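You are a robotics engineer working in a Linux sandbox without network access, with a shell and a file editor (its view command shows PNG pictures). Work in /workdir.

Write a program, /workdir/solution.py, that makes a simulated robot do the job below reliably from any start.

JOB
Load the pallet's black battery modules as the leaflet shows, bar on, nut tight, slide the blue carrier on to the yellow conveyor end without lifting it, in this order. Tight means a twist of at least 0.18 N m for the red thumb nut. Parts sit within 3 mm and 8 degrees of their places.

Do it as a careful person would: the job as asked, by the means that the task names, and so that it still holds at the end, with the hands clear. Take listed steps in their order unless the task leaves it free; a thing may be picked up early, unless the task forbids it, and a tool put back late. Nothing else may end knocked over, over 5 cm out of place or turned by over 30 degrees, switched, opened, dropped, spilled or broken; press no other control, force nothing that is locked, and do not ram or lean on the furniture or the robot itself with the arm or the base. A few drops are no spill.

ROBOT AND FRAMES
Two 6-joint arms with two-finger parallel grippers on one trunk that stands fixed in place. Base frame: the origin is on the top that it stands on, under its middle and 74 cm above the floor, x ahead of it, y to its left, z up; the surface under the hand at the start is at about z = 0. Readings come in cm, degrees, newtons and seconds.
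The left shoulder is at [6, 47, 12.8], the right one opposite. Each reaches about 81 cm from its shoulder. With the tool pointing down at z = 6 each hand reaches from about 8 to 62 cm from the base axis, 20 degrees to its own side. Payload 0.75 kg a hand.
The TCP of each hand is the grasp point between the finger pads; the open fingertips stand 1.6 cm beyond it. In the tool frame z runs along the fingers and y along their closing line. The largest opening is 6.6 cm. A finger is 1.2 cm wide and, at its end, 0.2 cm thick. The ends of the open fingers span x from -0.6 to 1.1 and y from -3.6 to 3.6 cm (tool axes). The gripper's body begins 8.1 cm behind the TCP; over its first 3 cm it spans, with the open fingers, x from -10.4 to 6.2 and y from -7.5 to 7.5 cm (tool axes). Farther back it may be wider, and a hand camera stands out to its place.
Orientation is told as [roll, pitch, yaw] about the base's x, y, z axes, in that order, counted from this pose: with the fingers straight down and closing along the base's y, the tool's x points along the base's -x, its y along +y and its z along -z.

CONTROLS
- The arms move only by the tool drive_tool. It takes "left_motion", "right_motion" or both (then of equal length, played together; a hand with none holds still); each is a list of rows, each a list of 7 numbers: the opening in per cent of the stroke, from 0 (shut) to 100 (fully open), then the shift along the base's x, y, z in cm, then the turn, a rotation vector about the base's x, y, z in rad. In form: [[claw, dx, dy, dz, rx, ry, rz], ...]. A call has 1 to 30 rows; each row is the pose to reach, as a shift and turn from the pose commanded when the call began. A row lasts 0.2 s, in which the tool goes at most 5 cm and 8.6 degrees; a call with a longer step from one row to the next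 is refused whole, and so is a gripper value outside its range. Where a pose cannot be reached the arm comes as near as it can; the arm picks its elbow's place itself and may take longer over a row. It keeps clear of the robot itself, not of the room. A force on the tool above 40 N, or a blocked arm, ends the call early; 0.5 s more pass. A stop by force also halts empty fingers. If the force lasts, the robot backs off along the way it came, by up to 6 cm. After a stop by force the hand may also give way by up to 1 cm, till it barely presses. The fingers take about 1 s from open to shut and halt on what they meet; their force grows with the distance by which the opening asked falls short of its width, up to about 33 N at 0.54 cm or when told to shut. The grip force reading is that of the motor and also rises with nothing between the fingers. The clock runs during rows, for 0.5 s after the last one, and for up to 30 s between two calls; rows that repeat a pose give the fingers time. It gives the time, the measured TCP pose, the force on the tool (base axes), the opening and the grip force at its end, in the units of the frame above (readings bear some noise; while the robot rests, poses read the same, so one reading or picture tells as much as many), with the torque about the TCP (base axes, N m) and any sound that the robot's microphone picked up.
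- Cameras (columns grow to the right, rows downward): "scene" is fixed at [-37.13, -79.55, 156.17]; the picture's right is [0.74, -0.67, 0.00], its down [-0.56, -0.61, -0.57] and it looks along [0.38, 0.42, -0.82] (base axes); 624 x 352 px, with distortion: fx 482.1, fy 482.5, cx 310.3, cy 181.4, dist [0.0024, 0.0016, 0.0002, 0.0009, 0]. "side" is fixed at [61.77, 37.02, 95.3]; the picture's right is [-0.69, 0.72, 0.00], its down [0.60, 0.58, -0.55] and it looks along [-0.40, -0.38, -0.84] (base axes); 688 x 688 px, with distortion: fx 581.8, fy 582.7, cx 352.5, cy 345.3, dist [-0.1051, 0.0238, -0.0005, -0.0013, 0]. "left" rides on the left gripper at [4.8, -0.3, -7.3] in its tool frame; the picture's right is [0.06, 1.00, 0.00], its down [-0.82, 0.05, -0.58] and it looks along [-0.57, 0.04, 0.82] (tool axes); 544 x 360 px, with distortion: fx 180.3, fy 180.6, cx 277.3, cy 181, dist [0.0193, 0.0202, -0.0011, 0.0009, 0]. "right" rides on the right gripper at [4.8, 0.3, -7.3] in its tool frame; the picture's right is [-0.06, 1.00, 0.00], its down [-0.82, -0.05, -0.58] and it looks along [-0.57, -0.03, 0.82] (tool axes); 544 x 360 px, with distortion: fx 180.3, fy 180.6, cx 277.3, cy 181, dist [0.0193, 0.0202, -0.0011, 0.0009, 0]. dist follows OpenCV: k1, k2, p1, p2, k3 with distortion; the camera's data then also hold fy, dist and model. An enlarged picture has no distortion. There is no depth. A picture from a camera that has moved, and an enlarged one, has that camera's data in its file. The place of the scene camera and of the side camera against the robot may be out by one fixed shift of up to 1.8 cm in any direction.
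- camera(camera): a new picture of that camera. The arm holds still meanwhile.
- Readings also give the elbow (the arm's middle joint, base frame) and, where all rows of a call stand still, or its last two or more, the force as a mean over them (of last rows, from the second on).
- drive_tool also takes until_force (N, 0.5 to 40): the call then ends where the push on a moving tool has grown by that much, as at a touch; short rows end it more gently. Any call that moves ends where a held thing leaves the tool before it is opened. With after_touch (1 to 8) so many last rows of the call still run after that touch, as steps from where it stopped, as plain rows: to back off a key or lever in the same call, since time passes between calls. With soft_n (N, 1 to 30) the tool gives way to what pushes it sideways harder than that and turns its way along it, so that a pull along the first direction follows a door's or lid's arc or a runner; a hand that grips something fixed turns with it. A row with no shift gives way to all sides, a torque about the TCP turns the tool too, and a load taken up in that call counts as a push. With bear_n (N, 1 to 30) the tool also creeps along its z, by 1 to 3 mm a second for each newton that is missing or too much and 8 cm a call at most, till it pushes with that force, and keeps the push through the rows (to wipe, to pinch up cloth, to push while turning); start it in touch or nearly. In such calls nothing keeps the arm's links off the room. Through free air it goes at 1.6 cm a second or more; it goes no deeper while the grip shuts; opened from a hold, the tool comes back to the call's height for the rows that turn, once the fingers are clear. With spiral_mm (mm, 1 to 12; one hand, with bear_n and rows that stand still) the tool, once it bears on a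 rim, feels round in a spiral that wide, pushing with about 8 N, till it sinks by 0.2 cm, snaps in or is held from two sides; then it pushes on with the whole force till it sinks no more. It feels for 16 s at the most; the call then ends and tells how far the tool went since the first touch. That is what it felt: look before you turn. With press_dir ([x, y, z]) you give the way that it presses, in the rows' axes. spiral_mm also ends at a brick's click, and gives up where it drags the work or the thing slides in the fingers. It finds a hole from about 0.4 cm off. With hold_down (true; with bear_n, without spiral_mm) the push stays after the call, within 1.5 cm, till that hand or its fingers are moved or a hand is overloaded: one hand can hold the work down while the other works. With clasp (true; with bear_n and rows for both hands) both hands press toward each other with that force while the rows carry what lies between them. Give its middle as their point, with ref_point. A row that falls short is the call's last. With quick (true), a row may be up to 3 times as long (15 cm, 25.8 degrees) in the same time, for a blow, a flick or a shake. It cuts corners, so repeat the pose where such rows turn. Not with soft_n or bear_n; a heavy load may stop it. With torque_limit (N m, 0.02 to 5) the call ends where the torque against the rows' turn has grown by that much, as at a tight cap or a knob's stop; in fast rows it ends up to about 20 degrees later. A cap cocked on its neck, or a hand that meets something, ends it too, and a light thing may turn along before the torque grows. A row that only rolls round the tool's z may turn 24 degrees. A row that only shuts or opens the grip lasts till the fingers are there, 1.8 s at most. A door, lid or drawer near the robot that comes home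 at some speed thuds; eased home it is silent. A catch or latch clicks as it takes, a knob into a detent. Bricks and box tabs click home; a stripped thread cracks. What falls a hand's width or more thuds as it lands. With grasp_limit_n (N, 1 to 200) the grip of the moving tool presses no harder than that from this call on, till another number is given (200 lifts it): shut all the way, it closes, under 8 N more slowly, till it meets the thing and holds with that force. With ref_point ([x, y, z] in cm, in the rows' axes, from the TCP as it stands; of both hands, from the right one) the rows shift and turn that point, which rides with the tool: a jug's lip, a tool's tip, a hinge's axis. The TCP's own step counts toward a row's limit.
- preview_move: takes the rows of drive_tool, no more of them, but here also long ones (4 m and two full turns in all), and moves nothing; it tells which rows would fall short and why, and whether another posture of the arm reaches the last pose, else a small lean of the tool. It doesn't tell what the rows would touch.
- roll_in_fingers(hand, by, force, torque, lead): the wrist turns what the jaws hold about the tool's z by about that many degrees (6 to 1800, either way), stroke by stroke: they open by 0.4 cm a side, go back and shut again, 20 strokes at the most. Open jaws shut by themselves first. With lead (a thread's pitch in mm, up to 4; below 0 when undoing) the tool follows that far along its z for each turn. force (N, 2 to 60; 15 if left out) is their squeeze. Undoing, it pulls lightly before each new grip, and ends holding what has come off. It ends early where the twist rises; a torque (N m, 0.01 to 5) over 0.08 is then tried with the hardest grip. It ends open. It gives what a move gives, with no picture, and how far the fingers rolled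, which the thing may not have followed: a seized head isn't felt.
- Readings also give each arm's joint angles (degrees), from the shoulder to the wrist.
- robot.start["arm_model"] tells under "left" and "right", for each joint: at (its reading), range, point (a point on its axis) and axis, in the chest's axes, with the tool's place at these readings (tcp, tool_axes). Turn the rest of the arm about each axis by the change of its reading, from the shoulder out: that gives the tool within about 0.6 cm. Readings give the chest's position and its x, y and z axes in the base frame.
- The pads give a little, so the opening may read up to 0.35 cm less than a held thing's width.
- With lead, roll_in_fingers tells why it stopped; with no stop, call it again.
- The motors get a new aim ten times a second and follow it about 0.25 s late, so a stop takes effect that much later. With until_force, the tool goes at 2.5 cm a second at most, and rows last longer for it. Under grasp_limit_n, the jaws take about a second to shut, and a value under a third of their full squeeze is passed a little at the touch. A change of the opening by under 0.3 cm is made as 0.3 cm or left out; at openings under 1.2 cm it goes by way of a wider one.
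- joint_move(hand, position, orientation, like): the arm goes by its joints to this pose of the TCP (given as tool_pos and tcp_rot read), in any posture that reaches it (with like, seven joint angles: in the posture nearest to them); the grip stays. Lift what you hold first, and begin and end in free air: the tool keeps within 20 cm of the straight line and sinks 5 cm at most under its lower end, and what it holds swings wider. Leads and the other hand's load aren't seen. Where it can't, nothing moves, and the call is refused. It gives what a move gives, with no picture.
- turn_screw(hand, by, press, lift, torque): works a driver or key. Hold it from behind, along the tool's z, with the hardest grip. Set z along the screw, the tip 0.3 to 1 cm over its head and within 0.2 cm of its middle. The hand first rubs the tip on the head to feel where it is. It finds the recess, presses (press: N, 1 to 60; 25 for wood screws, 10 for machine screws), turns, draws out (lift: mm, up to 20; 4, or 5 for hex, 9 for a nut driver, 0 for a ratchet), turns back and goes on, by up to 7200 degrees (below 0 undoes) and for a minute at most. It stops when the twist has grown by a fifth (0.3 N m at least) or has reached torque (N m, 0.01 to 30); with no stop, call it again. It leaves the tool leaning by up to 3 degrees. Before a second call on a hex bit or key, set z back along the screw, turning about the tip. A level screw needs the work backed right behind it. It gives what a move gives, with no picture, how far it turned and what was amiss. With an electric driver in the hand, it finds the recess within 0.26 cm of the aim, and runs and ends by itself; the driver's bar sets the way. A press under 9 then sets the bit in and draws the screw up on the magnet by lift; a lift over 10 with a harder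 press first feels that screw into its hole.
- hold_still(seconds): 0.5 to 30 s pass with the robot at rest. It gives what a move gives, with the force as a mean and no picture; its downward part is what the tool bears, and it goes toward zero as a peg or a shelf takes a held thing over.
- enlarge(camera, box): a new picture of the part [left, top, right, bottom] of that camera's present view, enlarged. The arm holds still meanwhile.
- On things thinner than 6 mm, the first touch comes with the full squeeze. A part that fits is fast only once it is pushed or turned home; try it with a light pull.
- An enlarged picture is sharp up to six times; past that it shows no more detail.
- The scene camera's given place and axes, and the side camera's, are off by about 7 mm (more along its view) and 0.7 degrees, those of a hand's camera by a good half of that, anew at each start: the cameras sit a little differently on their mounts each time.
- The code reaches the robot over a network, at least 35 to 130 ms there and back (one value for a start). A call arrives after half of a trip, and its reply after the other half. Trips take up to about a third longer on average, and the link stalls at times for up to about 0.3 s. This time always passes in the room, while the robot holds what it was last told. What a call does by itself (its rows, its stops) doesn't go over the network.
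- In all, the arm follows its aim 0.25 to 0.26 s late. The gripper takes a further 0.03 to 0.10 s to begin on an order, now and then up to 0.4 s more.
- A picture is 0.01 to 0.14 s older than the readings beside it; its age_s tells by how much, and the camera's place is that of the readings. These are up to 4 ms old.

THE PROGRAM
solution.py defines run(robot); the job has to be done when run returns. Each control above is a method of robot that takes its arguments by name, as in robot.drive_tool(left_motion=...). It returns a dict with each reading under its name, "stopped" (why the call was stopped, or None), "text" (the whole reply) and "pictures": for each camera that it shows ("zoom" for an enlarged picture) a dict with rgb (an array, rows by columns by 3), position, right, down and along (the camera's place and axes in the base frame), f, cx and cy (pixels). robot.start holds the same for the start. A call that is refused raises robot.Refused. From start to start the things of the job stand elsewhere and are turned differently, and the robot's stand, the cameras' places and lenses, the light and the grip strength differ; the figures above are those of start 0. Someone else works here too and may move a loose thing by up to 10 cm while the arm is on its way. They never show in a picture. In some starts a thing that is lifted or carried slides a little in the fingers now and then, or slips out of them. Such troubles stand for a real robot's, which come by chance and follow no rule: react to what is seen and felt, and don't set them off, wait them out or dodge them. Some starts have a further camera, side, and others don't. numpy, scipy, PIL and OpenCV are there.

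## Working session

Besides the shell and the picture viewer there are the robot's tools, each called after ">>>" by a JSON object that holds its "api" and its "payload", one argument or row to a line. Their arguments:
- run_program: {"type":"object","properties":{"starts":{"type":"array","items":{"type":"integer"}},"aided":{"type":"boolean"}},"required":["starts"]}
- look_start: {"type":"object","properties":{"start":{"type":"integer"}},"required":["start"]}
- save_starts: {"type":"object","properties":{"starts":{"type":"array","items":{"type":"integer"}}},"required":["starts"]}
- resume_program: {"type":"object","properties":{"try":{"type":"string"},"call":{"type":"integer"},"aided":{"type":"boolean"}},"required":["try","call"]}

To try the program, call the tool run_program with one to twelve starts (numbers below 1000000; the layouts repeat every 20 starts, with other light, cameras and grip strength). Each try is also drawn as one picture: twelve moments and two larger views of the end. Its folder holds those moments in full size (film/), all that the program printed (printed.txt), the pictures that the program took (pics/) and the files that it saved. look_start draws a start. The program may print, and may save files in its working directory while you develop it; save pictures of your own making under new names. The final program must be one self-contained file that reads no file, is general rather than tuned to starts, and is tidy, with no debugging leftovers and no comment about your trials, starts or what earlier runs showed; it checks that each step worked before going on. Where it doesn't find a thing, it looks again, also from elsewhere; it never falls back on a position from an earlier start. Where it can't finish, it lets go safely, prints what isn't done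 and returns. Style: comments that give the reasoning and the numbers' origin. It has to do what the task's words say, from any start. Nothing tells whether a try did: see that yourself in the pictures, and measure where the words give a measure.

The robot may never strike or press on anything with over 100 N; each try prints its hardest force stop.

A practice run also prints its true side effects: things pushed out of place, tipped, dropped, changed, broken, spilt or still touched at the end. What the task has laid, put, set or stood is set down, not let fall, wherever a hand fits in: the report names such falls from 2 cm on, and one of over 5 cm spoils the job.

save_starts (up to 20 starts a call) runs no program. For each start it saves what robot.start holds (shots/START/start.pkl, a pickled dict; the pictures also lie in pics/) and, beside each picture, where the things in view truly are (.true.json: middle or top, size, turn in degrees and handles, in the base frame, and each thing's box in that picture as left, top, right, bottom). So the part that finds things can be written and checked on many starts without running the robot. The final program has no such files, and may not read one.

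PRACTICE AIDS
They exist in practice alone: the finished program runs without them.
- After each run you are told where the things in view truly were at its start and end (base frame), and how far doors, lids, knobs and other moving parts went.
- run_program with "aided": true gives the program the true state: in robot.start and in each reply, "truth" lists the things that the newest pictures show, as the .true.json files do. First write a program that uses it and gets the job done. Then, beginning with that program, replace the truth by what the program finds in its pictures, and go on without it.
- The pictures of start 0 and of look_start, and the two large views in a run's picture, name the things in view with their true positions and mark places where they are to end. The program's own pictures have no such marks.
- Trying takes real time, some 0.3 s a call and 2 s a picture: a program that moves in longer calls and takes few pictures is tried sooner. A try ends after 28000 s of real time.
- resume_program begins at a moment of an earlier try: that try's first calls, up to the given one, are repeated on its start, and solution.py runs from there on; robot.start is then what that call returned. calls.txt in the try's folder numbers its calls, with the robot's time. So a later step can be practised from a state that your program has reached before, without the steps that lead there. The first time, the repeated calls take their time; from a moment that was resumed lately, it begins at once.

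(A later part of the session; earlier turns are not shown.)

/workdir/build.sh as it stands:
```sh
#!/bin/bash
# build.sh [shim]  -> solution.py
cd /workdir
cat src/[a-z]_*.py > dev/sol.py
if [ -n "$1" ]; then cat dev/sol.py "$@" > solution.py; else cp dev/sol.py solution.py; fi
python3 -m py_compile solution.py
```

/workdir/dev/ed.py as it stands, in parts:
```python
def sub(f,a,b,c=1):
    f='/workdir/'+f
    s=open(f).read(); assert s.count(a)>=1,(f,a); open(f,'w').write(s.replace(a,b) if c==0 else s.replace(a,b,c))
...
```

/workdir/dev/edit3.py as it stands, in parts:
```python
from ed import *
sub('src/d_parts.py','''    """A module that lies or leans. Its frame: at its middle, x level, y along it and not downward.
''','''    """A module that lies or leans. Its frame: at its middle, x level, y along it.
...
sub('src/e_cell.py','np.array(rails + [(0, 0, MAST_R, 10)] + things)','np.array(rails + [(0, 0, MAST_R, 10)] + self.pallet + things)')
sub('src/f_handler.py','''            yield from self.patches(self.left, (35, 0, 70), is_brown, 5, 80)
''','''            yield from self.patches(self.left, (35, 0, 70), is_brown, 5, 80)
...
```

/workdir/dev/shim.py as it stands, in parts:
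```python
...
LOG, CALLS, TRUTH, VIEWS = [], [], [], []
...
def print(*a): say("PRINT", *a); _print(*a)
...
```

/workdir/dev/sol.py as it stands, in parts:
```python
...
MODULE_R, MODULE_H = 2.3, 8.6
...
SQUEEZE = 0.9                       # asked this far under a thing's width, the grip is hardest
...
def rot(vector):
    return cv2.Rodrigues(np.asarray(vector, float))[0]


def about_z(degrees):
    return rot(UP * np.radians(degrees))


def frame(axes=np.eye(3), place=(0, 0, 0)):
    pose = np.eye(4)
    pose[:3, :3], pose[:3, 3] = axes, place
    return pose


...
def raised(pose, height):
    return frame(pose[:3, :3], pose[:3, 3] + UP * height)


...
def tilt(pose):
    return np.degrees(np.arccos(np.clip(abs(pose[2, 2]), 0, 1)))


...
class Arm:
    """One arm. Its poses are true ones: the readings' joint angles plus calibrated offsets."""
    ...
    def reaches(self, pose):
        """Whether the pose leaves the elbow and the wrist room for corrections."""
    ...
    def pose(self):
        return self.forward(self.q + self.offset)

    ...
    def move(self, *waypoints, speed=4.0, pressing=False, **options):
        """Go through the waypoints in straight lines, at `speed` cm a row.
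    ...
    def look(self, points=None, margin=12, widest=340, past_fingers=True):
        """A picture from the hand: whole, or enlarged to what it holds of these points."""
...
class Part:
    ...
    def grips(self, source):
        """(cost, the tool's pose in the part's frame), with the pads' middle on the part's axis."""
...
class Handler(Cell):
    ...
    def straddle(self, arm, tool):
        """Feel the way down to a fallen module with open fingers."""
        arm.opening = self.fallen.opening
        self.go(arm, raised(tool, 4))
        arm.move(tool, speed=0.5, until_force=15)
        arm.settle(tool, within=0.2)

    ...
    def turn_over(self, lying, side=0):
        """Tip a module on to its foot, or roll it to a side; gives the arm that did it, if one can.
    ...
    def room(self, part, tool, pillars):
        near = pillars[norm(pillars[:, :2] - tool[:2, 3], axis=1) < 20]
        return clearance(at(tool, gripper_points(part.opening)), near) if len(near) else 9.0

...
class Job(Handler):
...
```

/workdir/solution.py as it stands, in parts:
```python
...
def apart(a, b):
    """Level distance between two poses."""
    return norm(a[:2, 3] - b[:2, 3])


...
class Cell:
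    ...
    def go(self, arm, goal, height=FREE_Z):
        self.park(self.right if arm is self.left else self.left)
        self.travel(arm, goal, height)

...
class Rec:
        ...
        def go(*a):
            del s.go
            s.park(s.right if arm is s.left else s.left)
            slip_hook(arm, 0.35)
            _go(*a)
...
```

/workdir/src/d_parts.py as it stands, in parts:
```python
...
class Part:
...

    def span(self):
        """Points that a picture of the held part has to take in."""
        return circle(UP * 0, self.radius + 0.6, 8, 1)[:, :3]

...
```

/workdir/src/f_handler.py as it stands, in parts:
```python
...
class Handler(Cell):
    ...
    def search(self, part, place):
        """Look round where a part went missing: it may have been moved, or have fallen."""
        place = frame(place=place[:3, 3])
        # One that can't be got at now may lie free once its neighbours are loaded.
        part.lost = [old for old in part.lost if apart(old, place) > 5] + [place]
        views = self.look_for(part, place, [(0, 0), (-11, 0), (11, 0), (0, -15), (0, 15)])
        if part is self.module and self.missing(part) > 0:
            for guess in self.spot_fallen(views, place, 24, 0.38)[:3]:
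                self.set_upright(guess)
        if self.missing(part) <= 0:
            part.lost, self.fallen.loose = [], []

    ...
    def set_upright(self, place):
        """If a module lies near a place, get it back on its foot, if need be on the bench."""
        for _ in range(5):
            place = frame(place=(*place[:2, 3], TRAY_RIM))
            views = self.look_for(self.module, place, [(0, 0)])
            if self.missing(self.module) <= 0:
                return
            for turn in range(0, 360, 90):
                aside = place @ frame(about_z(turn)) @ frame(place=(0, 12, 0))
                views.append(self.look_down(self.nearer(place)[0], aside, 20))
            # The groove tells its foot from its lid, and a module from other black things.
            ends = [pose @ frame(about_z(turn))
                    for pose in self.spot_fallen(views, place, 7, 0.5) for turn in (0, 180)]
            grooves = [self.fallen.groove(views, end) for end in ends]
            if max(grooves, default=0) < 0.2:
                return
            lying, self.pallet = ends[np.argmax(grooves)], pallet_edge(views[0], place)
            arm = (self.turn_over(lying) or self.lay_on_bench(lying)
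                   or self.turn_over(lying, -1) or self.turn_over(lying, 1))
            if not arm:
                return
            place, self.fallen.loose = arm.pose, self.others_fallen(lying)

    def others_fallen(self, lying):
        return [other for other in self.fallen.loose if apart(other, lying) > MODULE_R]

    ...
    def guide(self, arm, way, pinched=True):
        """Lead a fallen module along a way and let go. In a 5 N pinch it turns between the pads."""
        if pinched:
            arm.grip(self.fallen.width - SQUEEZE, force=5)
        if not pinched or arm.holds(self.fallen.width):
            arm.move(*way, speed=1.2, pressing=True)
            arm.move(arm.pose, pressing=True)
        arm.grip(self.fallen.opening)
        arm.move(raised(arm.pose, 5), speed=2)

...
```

```bash
cd /workdir && cat dev/mkresume.py; cat dev/state.py 2>/dev/null | head -30; cat dev/exp.py | head -40
```

```text
"""mkresume.py run step|call [next]: dev/state.py lets solution.py go on from the start of Job.<step> (or own call number) in that run."""
import sys,copy,base64,zlib; sys.path.insert(0,'/workdir/dev')
from rp import *
run,step=sys.argv[1:3]
m=load(run); snap={}
def plain(o,skip): return {k:copy.deepcopy(v) for k,v in vars(o).items() if k not in skip}
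def take(s):
    snap.update(call=len(m.CALLS),arms=[plain(a,('robot','whole','reply')) for a in s.arms],
        job=plain(s,('robot','arms','left','right','module','bar','nut','fallen')),loose=[p.loose for p in (s.module,s.bar,s.nut)])
if step.isdigit():
    replay(run,m=m,stop=int(step)); take(m.JOB); step=sys.argv[3]
else:
    def g(s,*a): take(s); raise End
    setattr(m.Job,step,g); replay(run,m=m)
if hasattr(m,'SNAP'): snap['start']=m.SNAP['start']; snap['call']+=m.SNAP['call']
else:
    st=calls(run)[0]
    snap['start']={k:v for k,v in st.items() if k not in('pictures','truth','text')}
    snap['start']['pictures']={n:{k:(v if k!='rgb' else np.asarray(v).shape) for k,v in p.items()} for n,p in st['pictures'].items()}
blob=base64.b64encode(zlib.compress(pickle.dumps(snap))).decode()
open('/workdir/dev/state.py','w').write(f'''

import base64, zlib
SNAP = pickle.loads(zlib.decompress(base64.b64decode({blob!r})))
_init = Job.__init__
def init(s, robot):
    now = robot.start
    st = dict(SNAP["start"]); st["pictures"] = {{n: dict(p, rgb=np.zeros(p["rgb"])) for n, p in st["pictures"].items()}}
    robot.start = st
    _init(s, robot)
    for arm, d in zip(s.arms, SNAP["arms"]):
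        vars(arm).update(d)
        if "t" in now: arm.reply = now
    vars(s).update(SNAP["job"])
    for p, l in zip((s.module, s.bar, s.nut), SNAP["loose"]): p.loose = l
Job.__init__ = init
for name in ("get_ready", "load_modules", "fit_bar", "fit_nut", "send_off"):
    if name == {step!r}: break
    setattr(Job, name, lambda s: None)
''')
print('resume at call',snap['call'])


import base64, zlib
SNAP = pickle.loads(zlib.decompress(base64.b64decode('eJzVWXdcVMf2Z3EpYolYsKHBRgCRiAoRFecihAVXlGJFdF2WC7u47MIWsSGEgIrvYnlcYkODXSxYYm+ztliiYsEY1FgWojQDgugzKL65d+6uqID4++f3+135eOfOOXPmzPmeMjObxM80szNhnwTageJLxHI5LXxJ8cWqGDU9jXZge9WyCJKm+HIyUkMzX1EKWsij+HNJlZKmbBTamNg5LiKJUkW6xGjlGplYpRLPoanWIhUpUSrUGpVWoqEzaMqM5aQpC0UEZsmghSaptDcvnF5EB9MOQp7QPJWWtqbMIjRzYklmiGnkUDptMaa2oHgj6LFjx45+hx72P6GJhg5P8x7YJvtslT1dDvhlO/arx+SBwser+fvmVAHnDRZ53g5esKJgpj6+7Rswc9WL3LrkckCjYZS5XBYj06hpaStpW0YNaTujEkLThbS0S5r3jBdV5StGKS113JtIAL9euGn1Fr6cusTLjaoGfTPaZR33zQOb9Mc8Fty1JD7mr0obpx8X/BaeC7606NJK3id0rEisUqZoRJEWWJHlGKIuBPtKEhA1DmHLztR8TXzc3zFX8Hgu7UgwVIcwZ6I86EjP1JmjiHkMYZgP4fd4bsfcRcMIT6s7m2IT3IhYplH5PaaHEsRmtqM/wZA9L/sSwWh4WRCB3zf6E4z4jku9sOJ88WyyOWp//FTCDXXlJTnPisGVcDeLWe2KgIHSWL/m0mrixblC2On3kNyuy4vB5WhbeUzBedihwOlaZXkxOBQlXTbVughMEKV2V4QTQEuY3r5vOQ8EZj+wPa9IhsIdPWYkvKvAwPM1SqW8AbX5Qj5WO+kv7eDv7r2rgEXFHRWTbcYDal9utsWJeMhaU0gQJu57xZHDQ0DB33+n5yCxm+46PJkRm8yp60ykrF/4c+iFeHBvzMgLx+TJAHo5Xl6E5LGoZHkQDZvFaB7OP5WRkWpS05B9U1k1B37XaoCbJnMBoDzM797RLwRh1vIL7XMXwmlPd10kXmVByxu8C798nQWu5tA+3hvTsVgztVwsmdmEVBw0YuixLnij78MVsNs3nf8NOyWBi70muY9ZHAZrxIdbxK2SgxU/iGShjyIhK9VCGUsqZIooWkDY4FVQFrEqUq0mI+g0ylyrUGtVJGrxpaQ8gh5LWcgUIqlYEdEkDKMk0fwWgqcw42+x5Yu7ReCe7YlO6+b/Bk1O5+6zG3EeWv/HUjRH9BfYl8Pr8dv1p+Bcil9c0ikFTDqZPyhl1X4Il/N2nO17DozL5j32PHgGOmxyPZNPVECi5YanXW2ewWbBwItrwlbTndd0rYy+BYRtS5Kqnz+CbUx9B/NL68DYsFq/NWlZ4KsHZE1qaC3w2b1z64nnNzkE4mURGiljKSvP2E13rCgLiTImpmFjGCZ64Fgxxvf1TTDDJqPHyq2P4cQ1LjHzH9YBwZCbZnaytWDg8Y48+9RakHh1/u6tCm4iK41SHiGKUWoVDXnRezv/oSosDD69Gwzxq3y62qkUBp6pIDJD9PDE5OepLXXtiYknJfn2VRUgwsc5/V2v7WDYqlWXfWUbgMmW3js9Aq7Dzj8FSU5sGg1Tfj2ecmeqHj7KMMs+7FYKsmpG3pnVvoeuWXY2+7yeQd+6Onj9vgcsfX2mt0PvUpjQact4uzA9HHklqXVZSHui216fUNvKCvAVMSRmbf8csPFI3vqa9E3A8Vv7ni0rCuDejYf6/EstharSutpZkXq48vtTtUNdSsHaPVDeh26enlpUEKVmlJlKFiVF2lqwdUhq2Thy2xyfXbnqXw5KLun0FaMuAlde3rXqPdVAtGKw7Tj+eHBNmk69OlwL6g6fW9phGK5N0h7/20VJ2vcLqpGukWqkM1Qj/HbC1aOtt44tMst9cH++B8EWqzx3HVtlrH2Jq1fQ05ogmCJkNckF99/wJZjiJeARnHwX3Utm3kxcjaT9/w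eFCKz63c6mJSyG9I67k+/7vy84jfUPf9PxxrO2RcA68FQNL74Y/PRPybUhnmdBdpCrxVnEr/v5be9XfkUg3bXfsKE5ISD750fnPKoTYfKggQuSeiVCs5f87B9RJWA1HtSUs28YnXrgMuI8CN560ekTob7DnnY3t86Hg5mnGhCJh4f7xOROgHuSalNOoxoUfe+FpZ99IsQV3EVX5JU5kN43H+y32zdeZJsIJYUPWi1H8tgatrN5NUjq0bhfdzlX1nLVDQos1B506/QNCXmjx+eEXVKB71J3yO1fr4SwVbLyXmAYsF9Z8POTE5uxPOKzZQdwZQdwZQda5u2pc3APBR+VHSxPICC6RbKP1C9N6p8mHT1WKmzKqvMeXg+9dSocKkdP++cassbC0Gu7+0XMhdnH445MXHsDzMrKOPAQ9ecFLpleayoBNUXBw6q2aKBJYJelvadrwI89FqYkHdSAO0dSVlRNmgumt/r25lHEf9H/dvs33aqaVVKkwY1bwWZ97nWbh2WAmFBQ5VZ+FQw9WD1SMbgSHDr3cFPt2LUgb93d41mT6kBuymq/yVZlWN6U91YIbVx0v0N/wOqqMpC/fYX/oKNXwf3itc9tW1QC6QwiPMNzDThcmlx0TFYHnpcMObb4dSkWLW7KmHFtZs0OrtwDB1OVLoHflMLMk5tvrx6vhw6FHf587dmB+Np3xOZWKB9nhvTt0LXLDmgl+yf9cvRGaNddf/+PynxQN3WRa/u7TuDwT8n/uTNND7e9+jM0aEgpyC/K7nzUt3n5WCptSkOiR9/bfZ7thtO2RBZc7l8KHTrZTF8TpIdUxQHeLxuticO1/Ra+fY42cPbPPEXXt8Mfbp1pt/5ENpzX3StoYL+bYPtSYc7KJYFw/r82uI+YoocHtq6TLPmuFFwe99uDvru6N0tDLUm1iFaG08xJykKCDj4yUtVkmSt1DNxRhiL69RNotb6lyuhTrUymPPnTgiC4fmDgM9C1tZI5vQJcGlGqErCZY7At0Ryl0elIKY5Amzd0BBSaIPVMhS2QimYopVqQWspMrlSqSYY4jWb+kWhbqRGrNHiRao0yNpZktnk8DS0wCKbaMOdHEbP5FsUq2cOlgCD8as4sC3MUEP2Zt8NLAeGxQZDbce5jkmqN2SWxIpVSw3KDR1iSANzCaxHAo6uZZw3JCWf+lCoJidnLmTJy5aoAPsHRIQCXDOytOF1UcVrMbNDyfQPScx8jVeaR1Fcsc5RKFisybN24eKOs8bRo50uquKnfLxgTo5nTnZ1YESUnuUX7Yy0EhPPHcxKBFFb5fc8UO67hj0kkZcWKJeXhyngsz1nMmkxAjOLWSfh4cUZsy+5TPjI6KEvteSSoXKBzYYflIqPvRftQzzhkRo6/ntVhAacuMDaMVufEf2h2jiqAlz7hb21Qx2h3uP5IEKOOAHDmFoAUg93bYe4GDd+em7lhy3PUBkw/hTN9vysfGzoom3Mug/7EZOxmaBSOGeQ2WG492ztxzDrv1lgg4WPAqa1ESqo1dsjsMo1MqWjEzQhHvHCEK+ZnD9VsZCFbVhqc0cldX2brPcA4jmTJhl4j3wfkTycz8JEk1VKsikFngwhSzgYtvtxhWqZiDWerTC4knc16MiDVd9Ml7MnlPXrElJ6cK/kvZAFCGUGFDE8aVqIjH3FjuQaroS7UaP2kJvRmewnj7JFEPQmNyCW4XlFSU7xIS/byxaAl0cUwhwCPE+g64FRDNkz+UMPPkJ3DHJgsh+J0Jg5AYvhOtoHJwxYx4egnINwSGON6okDtzJ4QMZkIxfFB9GeIsZtRD8niwpFZIIIR+QbXcMc9aJF88WyZ0ac+9QpYWU9LUPxshVS1t5cAFLULD7j5fMfnfOoD8mdGw8Lz/B+UJjLEt3zAozbd4wTwfEFi+KHcBG50Odw3dRJAo62H8EtHUwJAMFJy3mDyPMs1ptp+vgKYrFiZPu7hcAGoeOfiV7ytJ1qjuVoui8CRk4YfVHdRHuPqjJCzuCHlEo7YiigQ2ORYP+oM9hCAkByngRMGiQUg/vTJLdZZj7Aaxl4jH6cPXiPHa+wVQKOWWsPBkTlFvsBRFsIlmX5cKBkN+z4j7eMSNjH5Opun0ajvMfTSl/+340v67uPI0jUdWbqmI6sRshPOoSgLt+XS0IhJ9ULHI58ju+exIYgiC9cBLnS41K1zwYNQjxzncEzm4fKqc+HmJtxxwSXJaEueiUmjcQXqxxUsPvVwM/jrEvJt/2PT3UDCF8XVZ0aDorYM/QmKoFkXD3hMbicAZz0tLgqnXeFGM2E1cifiQ37Y48laow9jcmJV0dIlcQ9Qo9eAeNdl5+t5bLQ1XqEhpqI74G9kwmrsuDoXQz5yZOpFzVkyutN7qxhjCU4Ys0pk/pIWgPm7LF3tS+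bgqSdWmqcfOXahXqXjdMBkjrchzbRayjJWJtFoVShymcJlppaQCpJtWhqL7qcb7Rboo9OHPyxIuzb0s0IX9rpC4a9jL8ufBeJriSsT8eW34QaoIfnRvsgASMCMWeN62kQ/hUU/rr+6I+8v404eX0NHKOMb0c8wPuH6L1Nqjt6FS/Y+Lsncfx/8Xabz6DO6BF+5monlSkVU0wJK+UOs3Uc8BtQ9qYnyBz2cLrxo4bm2EAvgRaL91IJebCBQppLZ6Esdwfo9+pqDviJ3cV+RzNcCB1Z3pLdM3dC6zYzTOogHTRjolCMBA7xty/To7I7fTuDfvyX6wYQA8IEdzPAmhDJXiSNkYtQwE0eRIjVylI04f1ItVFHhdMAMXkAsOoUsorXR3Xj456rPwGywgiN77z6ciGN/7BigSy1j7kCI5uOYrPalX5rvAUOjfGRKdKA9v8w1fkCvRNhcHI+mm1fa+JWC/esqtv0q3Abr8meX2LvqQbNx/DHIf12SvR5EvioSb/h9M2RQPRlcyioQLeKxSTutPpBx4z8AMhtDh4GMzGADtzlAbhlLdBCfzQC8gJQ24/bQ4FvFJt4Js2D4hUBuxjv66BgkNUDKC7DDOEqrvgBE9t6qbDh3J9ifYO/+tF8A4oOMRamht3bBB3FLlhZVVQB2Ke1TQHNBHHtjRVidd6kBAzBn8na3q8O/AEQD6qcGrnbqkrkZeD2XXJkm/H8D4s4thSGvrhV8DCL36/AXIMn+BnnBWfc1E4cLQnVrmDWXTG4+kj/1WqqN6/4MRAx/OC595d0vTqvRAdVLQzTX4VYr335aUz2cuSY+a2OfL0iri5EjnSjMB1M6H75h8uAJGMn6QmF9JBcf4dBikZxlafhisNPS9fPq4tMY82YgWeWVF3n76TGoYdKRaBV4k/P8ZkA4AdmvMRNgM5Hk8ipGcq8p+mORRI/LfwGoj/Km')))
_init = Job.__init__
def init(s, robot):
    now = robot.start
    st = dict(SNAP["start"]); st["pictures"] = {n: dict(p, rgb=np.zeros(p["rgb"])) for n, p in st["pictures"].items()}
    robot.start = st
    _init(s, robot)
    for arm, d in zip(s.arms, SNAP["arms"]):
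        vars(arm).update(d)
        if "t" in now: arm.reply = now
    vars(s).update(SNAP["job"])
    for p, l in zip((s.module, s.bar, s.nut), SNAP["loose"]): p.loose = l
Job.__init__ = init
for name in ("get_ready", "load_modules", "fit_bar", "fit_nut", "send_off"):
    if name == 'fit_bar': break
    setattr(Job, name, lambda s: None)

MOVES = {"bar": (8.5, 2, 15), "nut": (7, -4, 0)}
_fetch = Handler.fetch
def fetch(s, part, *a):
    s.survey(part)
    src = part.loose[0]
    dx, dy, turn = MOVES[part.name]
    spot = frame(about_z(turn) @ src[:3, :3], (src[0, 3] + dx, src[1, 3] + dy, part.height))
    arm = s.right
    grip, turned = s.plan(arm, part, src, spot)
    s.take(arm, part, src, grip)
    s.set_down(arm, turned)
    s.park(arm); arm.look()
    print("moved", part.name, [(t["centre"], t["yaw"], t["tilt"]) for t in TRUTH if part.name in t["name"]])
    part.loose = [src]
    return _fetch(s, part, *a)
Handler.fetch = fetch
Job.send_off = lambda s: None
```

```bash
cd /workdir && python3 dev/mkresume.py 034_start123 94 load_modules && cat > dev/exp_tip.py <<'EOF'

def arc2(pose, grip, pinch, follow):
    edge = np.array([0, -MODULE_H / 2, -MODULE_R])
    lever = np.array([0, MODULE_H - pinch, MODULE_R + 0.2])
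    return [pose @ frame(rot((part * np.radians(follow), 0, 0)), edge + rot((part * np.pi / 2, 0, 0)) @ (lever - (0, 0.4 * part, 0))) @ grip
            for part in np.linspace(0, 1, 7)]
def tm(s, arm, near):
    arm.look()
    c = [t for t in TRUTH if "module" in t["name"]]
    t = min(c, key=lambda t: norm(np.array(t["centre"])[:2] - near[:2]))
    return t
def tiptest(s):
    part = s.fallen
    lying = frame(about_z(-178.8), (12.25, -8.38, 2.3))
    for arm, force, follow, pinch in [(s.right, 2.5, 0, 1.5), (s.right, 5, 0, 1.5), (s.right, 3.5, 0, 1.5), (s.left, 2.5, 0, 1.5), (s.left, 5, 45, 1.5), (s.left, 3, 45, 1.5), (s.left, 3, 30, 1.5), (s.left, 5, 0, 1.5)]:
        pillars = s.pillars(lying)
        for _, grip in part.grips(lying):
            way = arc2(lying, grip, pinch, follow)
            if all(arm.reaches(p) for p in way): break
        else:
            print(arm.side, force, follow, "no way"); continue
        try:
            s.straddle(arm, way[0])
            arm.grip(part.width - SQUEEZE, force=force)
            w, f = arm.width, arm.reply[arm.side + "_finger_force"]
            arm.move(*way[1:4], speed=1.2, pressing=True)
            t1 = tm(s, arm, lying[:3, 3])
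            arm.move(*way[4:], speed=1.2, pressing=True)
            t2 = tm(s, arm, lying[:3, 3])
            print(arm.side, force, follow, "lean0 %.0f" % tilt(way[0]), "room %.1f" % min(s.room(part, p, pillars) for p in way), w, f, "mid", t1["centre"], t1["tilt"], "end", t2["centre"], t2["tilt"], arm.width)
            arm.move(*way[-2::-1], speed=1.2, pressing=True)
            arm.move(arm.pose, pressing=True)
        except Mishap as e:
            print("mishap", e)
        arm.grip(part.opening)
        arm.move(raised(arm.pose, 5), speed=2)
        t = tm(s, arm, lying[:3, 3])
        print("   after", t["centre"], t["yaw"], t["tilt"])
        if t["tilt"] < 80: break
        h = (t["yaw"] - 90) % 180 + 90     # near 180
        lying = frame(about_z(180), (t["centre"][0] - 0.53, t["centre"][1], 2.3))
Job.load_modules = tiptest
for name in ("fit_bar", "fit_nut", "send_off"): setattr(Job, name, lambda s: None)
EOF
./build.sh dev/shim.py dev/state.py dev/exp_tip.py
```

```text
Calibrated on 10 pictures, with a misfit of 0.9 sigma.
The module: it slipped out of the fingers.
resume at call 94
```

>>> {"api": "resume_program", "payload": {
  "try": "034_start123",
  "call": 94,
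  "aided": true
}}

```text
start 123: the program ran to its end; ended at 172 s after 16 calls; force stops 0; side effects: none; picture: runs/035_start123/film.png
truly, at the start (base frame, cm): compact battery module middle [41.3, 40.9, 8.3], turned -130.0 degrees; compact battery module middle [38.8, 34.6, 8.3], turned -81.0 degrees; compact battery module middle [35.9, 28.6, 8.3], turned -149.0 degrees; compact battery module middle [33.2, 22.3, 8.3], turned -116.0 degrees; compact battery module middle [33.1, 44.4, 8.3], turned -99.0 degrees; compact battery module middle [30.3, 38.2, 8.3], turned -108.0 degrees; compact battery module middle [27.9, 31.9, 8.3], turned -130.0 degrees; compact battery module middle [25.2, 25.6, 8.3], turned -140.0 degrees; hold-down bar middle [44.7, -27.3, 5.5], turned -90.0 degrees; red thumb nut middle [44.8, -43.8, 5.7], turned -90.0 degrees; blue carrier middle [27.5, -0.2, 10.4], turned -90.0 degrees; conveyor roller middle [27.5, -14.3, 3.0], turned to 0.0 degrees (shut 0.0, open 360.0); shallow cardboard tray middle [33.2, 33.3, 5.0], turned -113.0 degrees; conveyor roller middle [27.5, -19.3, 3.0], turned to 0.0 degrees (shut 0.0, open 360.0); quarter pallet middle [33.2, 33.3, 1.8], turned -113.0 degrees; conveyor roller middle [27.5, -24.4, 3.0], turned to 0.0 degrees (shut 0.0, open 360.0)
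truly, at the end (base frame, cm): compact battery module middle [41.3, 40.9, 8.3], turned -130.0 degrees; compact battery module middle [38.8, 34.7, 8.3], turned -81.0 degrees; compact battery module middle [35.9, 28.6, 8.3], turned -149.0 degrees; compact battery module middle [12.6, 0.0, 4.3], turned -28.0 degrees; compact battery module middle [33.1, 44.4, 8.3], turned -99.0 degrees; compact battery module middle [30.3, 38.2, 8.3], turned -108.0 degrees; compact battery module middle [27.9, 31.9, 8.3], turned -130.0 degrees; compact battery module middle [25.2, 25.6, 8.3], turned -140.0 degrees; hold-down bar middle [44.7, -27.3, 5.5], turned -90.0 degrees; red thumb nut middle [44.8, -43.8, 5.7], turned -90.0 degrees; blue carrier middle [27.5, -0.2, 10.4], turned -90.0 degrees; conveyor roller middle [27.5, -39.5, 3.0], turned to 0.0 degrees (shut 0.0, open 360.0); conveyor roller middle [27.5, -44.6, 3.0], turned to 0.0 degrees (shut 0.0, open 360.0); conveyor roller middle [27.5, -34.5, 3.0], turned to 0.0 degrees (shut 0.0, open 360.0); shallow cardboard tray middle [33.2, 33.3, 5.0], turned -113.0 degrees; conveyor roller middle [27.5, -29.4, 3.0], turned to 0.0 degrees (shut 0.0, open 360.0)
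truly, parts that move: conveyor roller turns from 0 (shut) to 360 (open) degrees: 0 at the start, 0 to 0 on the way, 0 at the end; conveyor roller turns from 0 (shut) to 360 (open) degrees: 0 at the start, 0 to 0 on the way, 0 at the end; conveyor roller turns from 0 (shut) to 360 (open) degrees: 0 at the start, 0 to 0 on the way, 0 at the end; conveyor roller turns from 0 (shut) to 360 (open) degrees: 0 at the start, 0 to 0 on the way, 0 at the end; conveyor roller turns from 0 (shut) to 360 (open) degrees: 0 at the start, 0 to 0 on the way, 0 at the end; conveyor roller turns from 0 (shut) to 360 (open) degrees: 0 at the start, 0 to 0 on the way, 0 at the end; conveyor roller turns from 0 (shut) to 360 (open) degrees: 0 at the start, 0 to 0 on the way, 0 at the end
right 2.5 0 lean0 0 room 0.6 4.34 2.9 mid [12.8, -5.7, 4.4] 1 end [12.6, 0.0, 4.3] 0 4.25
mishap stopped in row 4 (right hand): the held thing left the tool; the commanded pose is now the measured one
   after [12.6, 0.0, 4.3] -28.0 0
```

```bash
cd /workdir && awk -F'[][]' '{n=$2+0} /^\[/{cur=n} cur>=149 && cur<=166' runs/034_start119/log.txt | cut -c1-200 | grep -v "note module\|refine 0.[3-6]" | head -30; python3 dev/mkresume.py 034_start119 149 load_modules && cat > dev/exp_tip.py <<'EOF'

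def tm(s, arm, near):
    arm.look()
    c = [t for t in TRUTH if "module" in t["name"]]
    t = min(c, key=lambda t: norm(np.array(t["centre"])[:2] - near[:2]))
    return t
def tiptest(s):
    part = s.fallen
    lying = frame(about_z(LY[0]), LY[1])
    _grip = Arm.grip
    Arm.grip = lambda a, o, force=200: _grip(a, o, FORCE if force < 100 else force)
    s.pallet = []
    arm = s.turn_over(lying)
    t = tm(s, arm, arm.pose[:3, 3])
    print("after", t["centre"], t["yaw"], t["tilt"])
    print("\n".join(l[:170] for l in LOG[:-1]))
Job.load_modules = tiptest
for name in ("fit_bar", "fit_nut", "send_off"): setattr(Job, name, lambda s: None)
EOF
```

```text
[149] refine 0.78 [15.22 -0.46  2.3 ] h0.0 t0.0| err [ 1.02 -0.06  0.  ] trueyaw -90 tilt 90
[149] find 5 views:
        [15.22 -0.46  2.3 ] h0.0 t0.0
[149] groove 0.62
[149] groove 0.00
[150] move r t=240 to [15.22  2.64  6.5 ] h90.0 t0.0 err [ 0.1  -0.14 -0.15] 0.8deg F[0.6 1.1 1.4] w5.5
[151] move r t=243 to [15.22  2.64  2.5 ] h90.0 t0.0 err [-0.07  0.11 -0.12] 0.4deg F[-0.3  1.7  1.9] w5.5
[152] grip r 3.7 -> 4.28 f6.8
[153] move r t=250 to [15.23 -6.96  6.7 ] h90.0 t0.0 err [-0.02  0.04 -0.26] 0.3deg F[ 1.1  6.1 -1.7] w4.25
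[154] move r t=251 to [15.2  -6.91  6.44] h89.9 t0.3 err [ 0.14 -0.1   0.02] 0.2deg F[-0.5 -1.  -2.1] w4.25
[155] grip r 5.5 -> 5.45 f0.0
[156] move r t=254 to [15.35 -7.02 11.46] h89.9 t0.5 err [ 0.1   0.   -0.52] 0.6deg F[-0.5  1.1 -2.5] w5.45
[156] turn_over 0 [15.45 -7.02 10.94] h89.9 t1.0
[157] move r t=258 to [15.56 -7.24 30.43] h-0.0 t0.0 err [ 0.11  0.28 -0.43] 0.9deg F[-1.7 -6.4 -4.5] w6.55
[159] move r t=260 to [12.2  -1.19 33.02] h-0.0 t24.0 err [ 0.05  0.18 -0.3 ] 0.6deg F[ 0.6 -9.  -5.5] w6.55
[161] move r t=264 to [13.   -8.19 30.43] h90.0 t0.0 err [ 0.08  0.19 -0.4 ] 0.7deg F[0.8 6.2 3.7] w6.55
[163] move r t=268 to [ 14.28 -19.24  30.43] h-0.0 t0.0 err [ 0.07  0.08 -0.06] 0.4deg F[1.3 4.6 3.2] w6.55
[165] move r t=271 to [27.68 -8.19 30.43] h90.0 t0.0 err [ 0.17  0.17 -0.49] 0.5deg F[-4.  -7.2 -5.1] w6.55
[166] refine 0.82 [15.22 -9.02  2.3 ] h3.0 t0.0| err [0.92 0.08 0.  ] trueyaw -87 tilt 90
[166] refine 0.81 [15.23 -9.09  2.3 ] h-177.3 t0.0| err [0.93 0.01 0.  ] trueyaw -87 tilt 90
[166] find 5 views:
        [15.22 -9.02  2.3 ] h3.0 t0.0
[166] groove 0.67
[166] groove 0.00
Calibrated on 10 pictures, with a misfit of 0.7 sigma.
The module: it slipped out of the fingers.
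The module: stopped in row 4 (left hand): the force on the tool changed by as much as was asked; the commanded pose now lies on the row's line, as far along as the tool got.
The module: stopped in row 6 (left hand): the force on the tool changed by as much as was asked; the commanded pose now lies on the row's line, as far along as the tool got.
resume at call 149
```

```bash
cd /workdir && printf 'LY=(0,(15.22,-0.46,2.3)); FORCE=2.5\n' >> dev/exp_tip.py && ./build.sh dev/shim.py dev/state.py dev/exp_tip.py
```

```text
(no output)
```

>>> {"api": "resume_program", "payload": {
  "try": "034_start119",
  "call": 149,
  "aided": true
}}

```text
start 119: the program ran to its end; ended at 260 s after 11 calls; force stops 0; side effects: none; picture: runs/036_start119/film.png
truly, at the start (base frame, cm): compact battery module middle [50.3, 36.9, 8.3], turned -111.0 degrees; compact battery module middle [49.9, 30.1, 8.3], turned -62.0 degrees; compact battery module middle [49.2, 23.4, 8.3], turned -130.0 degrees; compact battery module middle [48.6, 16.6, 8.3], turned -98.0 degrees; compact battery module middle [41.4, 37.5, 8.3], turned -80.0 degrees; compact battery module middle [40.8, 30.7, 8.3], turned -89.0 degrees; compact battery module middle [40.5, 24.0, 8.3], turned -111.0 degrees; compact battery module middle [40.0, 17.1, 8.3], turned -122.0 degrees; hold-down bar middle [48.9, -16.9, 5.5], turned -87.0 degrees; red thumb nut middle [49.8, -33.4, 5.7], turned -87.0 degrees; blue carrier middle [32.5, -5.2, 10.4], turned -90.0 degrees; conveyor roller middle [32.5, -19.3, 3.0], turned to 0.0 degrees (shut 0.0, open 360.0); conveyor roller middle [32.5, -24.3, 3.0], turned to 0.0 degrees (shut 0.0, open 360.0); conveyor roller middle [32.5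, -29.4, 3.0], turned to 0.0 degrees (shut 0.0, open 360.0); bar rest middle [49.1, -20.9, 2.5], turned -87.0 degrees; conveyor roller middle [32.5, -34.4, 3.0], turned to 0.0 degrees (shut 0.0, open 360.0)
truly, at the end (base frame, cm): compact battery module middle [51.0, 37.3, 8.3], turned -106.0 degrees; compact battery module middle [51.2, 30.5, 8.3], turned -58.0 degrees; compact battery module middle [50.9, 23.8, 8.3], turned -126.0 degrees; compact battery module middle [50.9, 16.9, 8.3], turned -93.0 degrees; compact battery module middle [42.1, 37.2, 8.3], turned -75.0 degrees; compact battery module middle [42.0, 30.4, 8.3], turned -85.0 degrees; compact battery module middle [42.2, 23.7, 8.3], turned -107.0 degrees; compact battery module middle [14.5, -8.7, 4.3], turned -124.0 degrees; hold-down bar middle [48.9, -16.9, 5.5], turned -87.0 degrees; red thumb nut middle [49.8, -33.4, 5.7], turned -87.0 degrees; blue carrier middle [32.5, -5.2, 10.4], turned -90.0 degrees; conveyor roller middle [32.5, -39.5, 3.0], turned to 0.0 degrees (shut 0.0, open 360.0); conveyor roller middle [32.5, -44.5, 3.0], turned to 0.0 degrees (shut 0.0, open 360.0); conveyor roller middle [32.5, -34.4, 3.0], turned to 0.0 degrees (shut 0.0, open 360.0); conveyor roller middle [32.5, -49.6, 3.0], turned to 0.0 degrees (shut 0.0, open 360.0); conveyor roller middle [32.5, -29.4, 3.0], turned to 0.0 degrees (shut 0.0, open 360.0)
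truly, parts that move: conveyor roller turns from 0 (shut) to 360 (open) degrees: 0 at the start, 0 to 0 on the way, 0 at the end; conveyor roller turns from 0 (shut) to 360 (open) degrees: 0 at the start, 0 to 0 on the way, 0 at the end; conveyor roller turns from 0 (shut) to 360 (open) degrees: 0 at the start, 0 to 0 on the way, 0 at the end; conveyor roller turns from 0 (shut) to 360 (open) degrees: 0 at the start, 0 to 0 on the way, 0 at the end; conveyor roller turns from 0 (shut) to 360 (open) degrees: 0 at the start, 0 to 0 on the way, 0 at the end; conveyor roller turns from 0 (shut) to 360 (open) degrees: 0 at the start, 0 to 0 on the way, 0 at the end; conveyor roller turns from 0 (shut) to 360 (open) degrees: 0 at the start, 0 to 0 on the way, 0 at the end
after [14.5, -8.7, 4.3] -124.0 0
[  1] move r t=239 to [15.22  2.64  6.5 ] h90.0 t0.0 err [ 0.17 -0.11 -0.2 ] 0.5deg F[0.1 1.4 1.4] w5.5
[  2] move r t=242 to [15.22  2.64  2.5 ] h90.0 t0.0 err [-0.18  0.04 -0.38] 0.3deg F[-0.3 -1.3  1.8] w5.5
[  3] grip fmt error TypeError('<lambda>() takes 3 positional arguments but 4 were given')
[  4] move r t=248 to [15.22 -6.96  6.7 ] h90.0 t0.0 err [0.13 0.36 0.55] 0.9deg F[0.8 5.9 2. ] w4.08
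[  5] move r t=250 to [15.35 -6.6   7.25] h89.7 t0.9 err [ 0.07 -0.07  0.03] 0.2deg F[ 1.5  0.7 -1.7] w4.08
[  6] grip fmt error TypeError('<lambda>() takes 3 positional arguments but 4 were given')
[  7] move r t=253 to [15.43 -6.66 12.28] h89.9 t0.8 err [ 0.11 -0.07 -0.51] 0.8deg F[-0.6 -0.5 -2.7] w5.47
[  7] turn_over 0 [15.54 -6.73 11.77] h89.8 t0.7
```

```bash
cd /workdir && grep -n "PRINT\|STOPPED\|REFUSED" runs/034_start119/log.txt | cut -c1-220 | tail -32; grep -B6 -A3 -m1 "out of reach" runs/034_start119/log.txt | cut -c1-200
```

```text
35:[ 35] PRINT Calibrated on 10 pictures, with a misfit of 0.7 sigma.
68:[ 49] PRINT The module: it slipped out of the fingers.
114:[ 77] STOPPED drive_tool stopped in row 4 (left hand): the force on the tool changed by as much as was asked; the commanded pose now lies on the row's line, as far along as the tool got
115:[ 77] PRINT The module: stopped in row 4 (left hand): the force on the tool changed by as much as was asked; the commanded pose now lies on the row's line, as far along as the tool got.
164:[103] STOPPED drive_tool stopped in row 6 (left hand): the force on the tool changed by as much as was asked; the commanded pose now lies on the row's line, as far along as the tool got
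165:[103] PRINT The module: stopped in row 6 (left hand): the force on the tool changed by as much as was asked; the commanded pose now lies on the row's line, as far along as the tool got.
316:[198] PRINT The module: it slipped out of the fingers.
330:[210] PRINT The module: it slipped out of the fingers.
402:[257] PRINT The module: it is no longer where it was.
1155:[817] PRINT The module: it sits askew in the fingers.
1158:[819] PRINT The module: it slipped out of the fingers.
1555:[1128] PRINT The module: left hand out of reach, approached as far as the arm can.
1593:[1153] PRINT The module: left hand out of reach, approached as far as the arm can.
1630:[1178] PRINT The module: left hand out of reach, approached as far as the arm can.
1669:[1203] PRINT The module: left hand out of reach, approached as far as the arm can.
1707:[1228] PRINT The module: left hand out of reach, approached as far as the arm can.
1745:[1253] PRINT The module: left hand out of reach, approached as far as the arm can.
1784:[1278] PRINT The module: left hand out of reach, approached as far as the arm can.
1822:[1303] PRINT The module: left hand out of reach, approached as far as the arm can.
1861:[1328] PRINT The module: left hand out of reach, approached as far as the arm can.
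1862:[1328] PRINT Stopped: the module couldn't be brought to its place. Not done: loading the modules, putting the bar on, tightening the nut, sliding the carrier.
[1127] refine 0.70 [17.17 38.73  3.09] h130.2 t21.8| err [0.57 0.03 0.79] trueyaw 224 tilt 90
[1127] refine 0.70 [17.2  38.73  3.17] h131.0 t23.0| err [0.6  0.03 0.87] trueyaw 224 tilt 90
[1127] find 5 views:
        [17.16 38.58  2.3 ] h133.1 t0.0
[1127] groove 0.00
[1127] groove 0.40
[1128] PRINT The module: left hand out of reach, approached as far as the arm can.
[1129] grip l 5.5 -> 5.47 f0.0
[1130] grip r 5.5 -> 5.5 f0.1
[1131] move l t=1803 to [19.26 40.72 19.99] h43.2 t0.8 err [-0.3   0.01 -0.14] 0.3deg F[ 0.7 -1.1 -2.1] w6.58
```

```bash
cd /workdir && python3 - <<'EOF'
import sys; sys.path.insert(0,'dev')
from ed import *
f='src/f_handler.py'
sub(f,'''        place = frame(place=place[:3, 3])
        # One that can't be got at now may lie free once its neighbours are loaded.
        part.lost = [old for old in part.lost if apart(old, place) > 5] + [place]
        views''','''        place = frame(place=place[:3, 3])
        part.mark_lost(place)
        views''')
sub(f,"default=0) < 0.2:","default=0) < 0.25:")
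sub(f,'''            if not arm:
                return
            place, self.fallen.loose = arm.pose, self.others_fallen(lying)
''','''            if not arm:
                break
            place, self.fallen.loose = arm.pose, self.others_fallen(lying)
        # One that can't be got at now may lie free once its neighbours are loaded.
        self.module.mark_lost(place)
''')
sub(f,'''        """Lead a fallen module along a way and let go. In a 5 N pinch it turns between the pads."""
        if pinched:
            arm.grip(self.fallen.width - SQUEEZE, force=5)
''','''        """Lead a fallen module along a way and let go."""
        if pinched:     # twice 2.5 N just bear its weight, and let it swing between the pads
            arm.grip(self.fallen.width - SQUEEZE, force=2.5)
''')
sub('src/d_parts.py','''    def span(self):
        """Points that a picture''','''    def mark_lost(self, place):
        self.lost = [old for old in self.lost if apart(old, place) > 5] + [place]

    def span(self):
        """Points that a picture''')
EOF
./build.sh && awk 'length>100' solution.py | head; python3 -m pyflakes solution.py 2>&1 | head; wc -l solution.py; grep -n "start\b\|trial\|earlier\|debug" solution.py | grep "#\|\"\"\"" | head
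```

```text
python3.13: No module named pyflakes
1799 solution.py
633:        if norm(gap(start, self.pose)[:3]) > 1.8:       # in free air it ends within 1 cm
1122:        # outline. So start from many places, in a picture too dim for the edges within a finger.
```

```bash
cd /workdir && rm -rf src_final1 && cp -r src src_final1 && md5sum solution.py && tail -5 solution.py
```

```text
69d62eeddb33484666453b4cdb5e8cad  solution.py
            break
    try:
        job.withdraw()
    except (Mishap, robot.Refused) as trouble:
        print(f"The hands couldn't be taken clear: {trouble}.")
```

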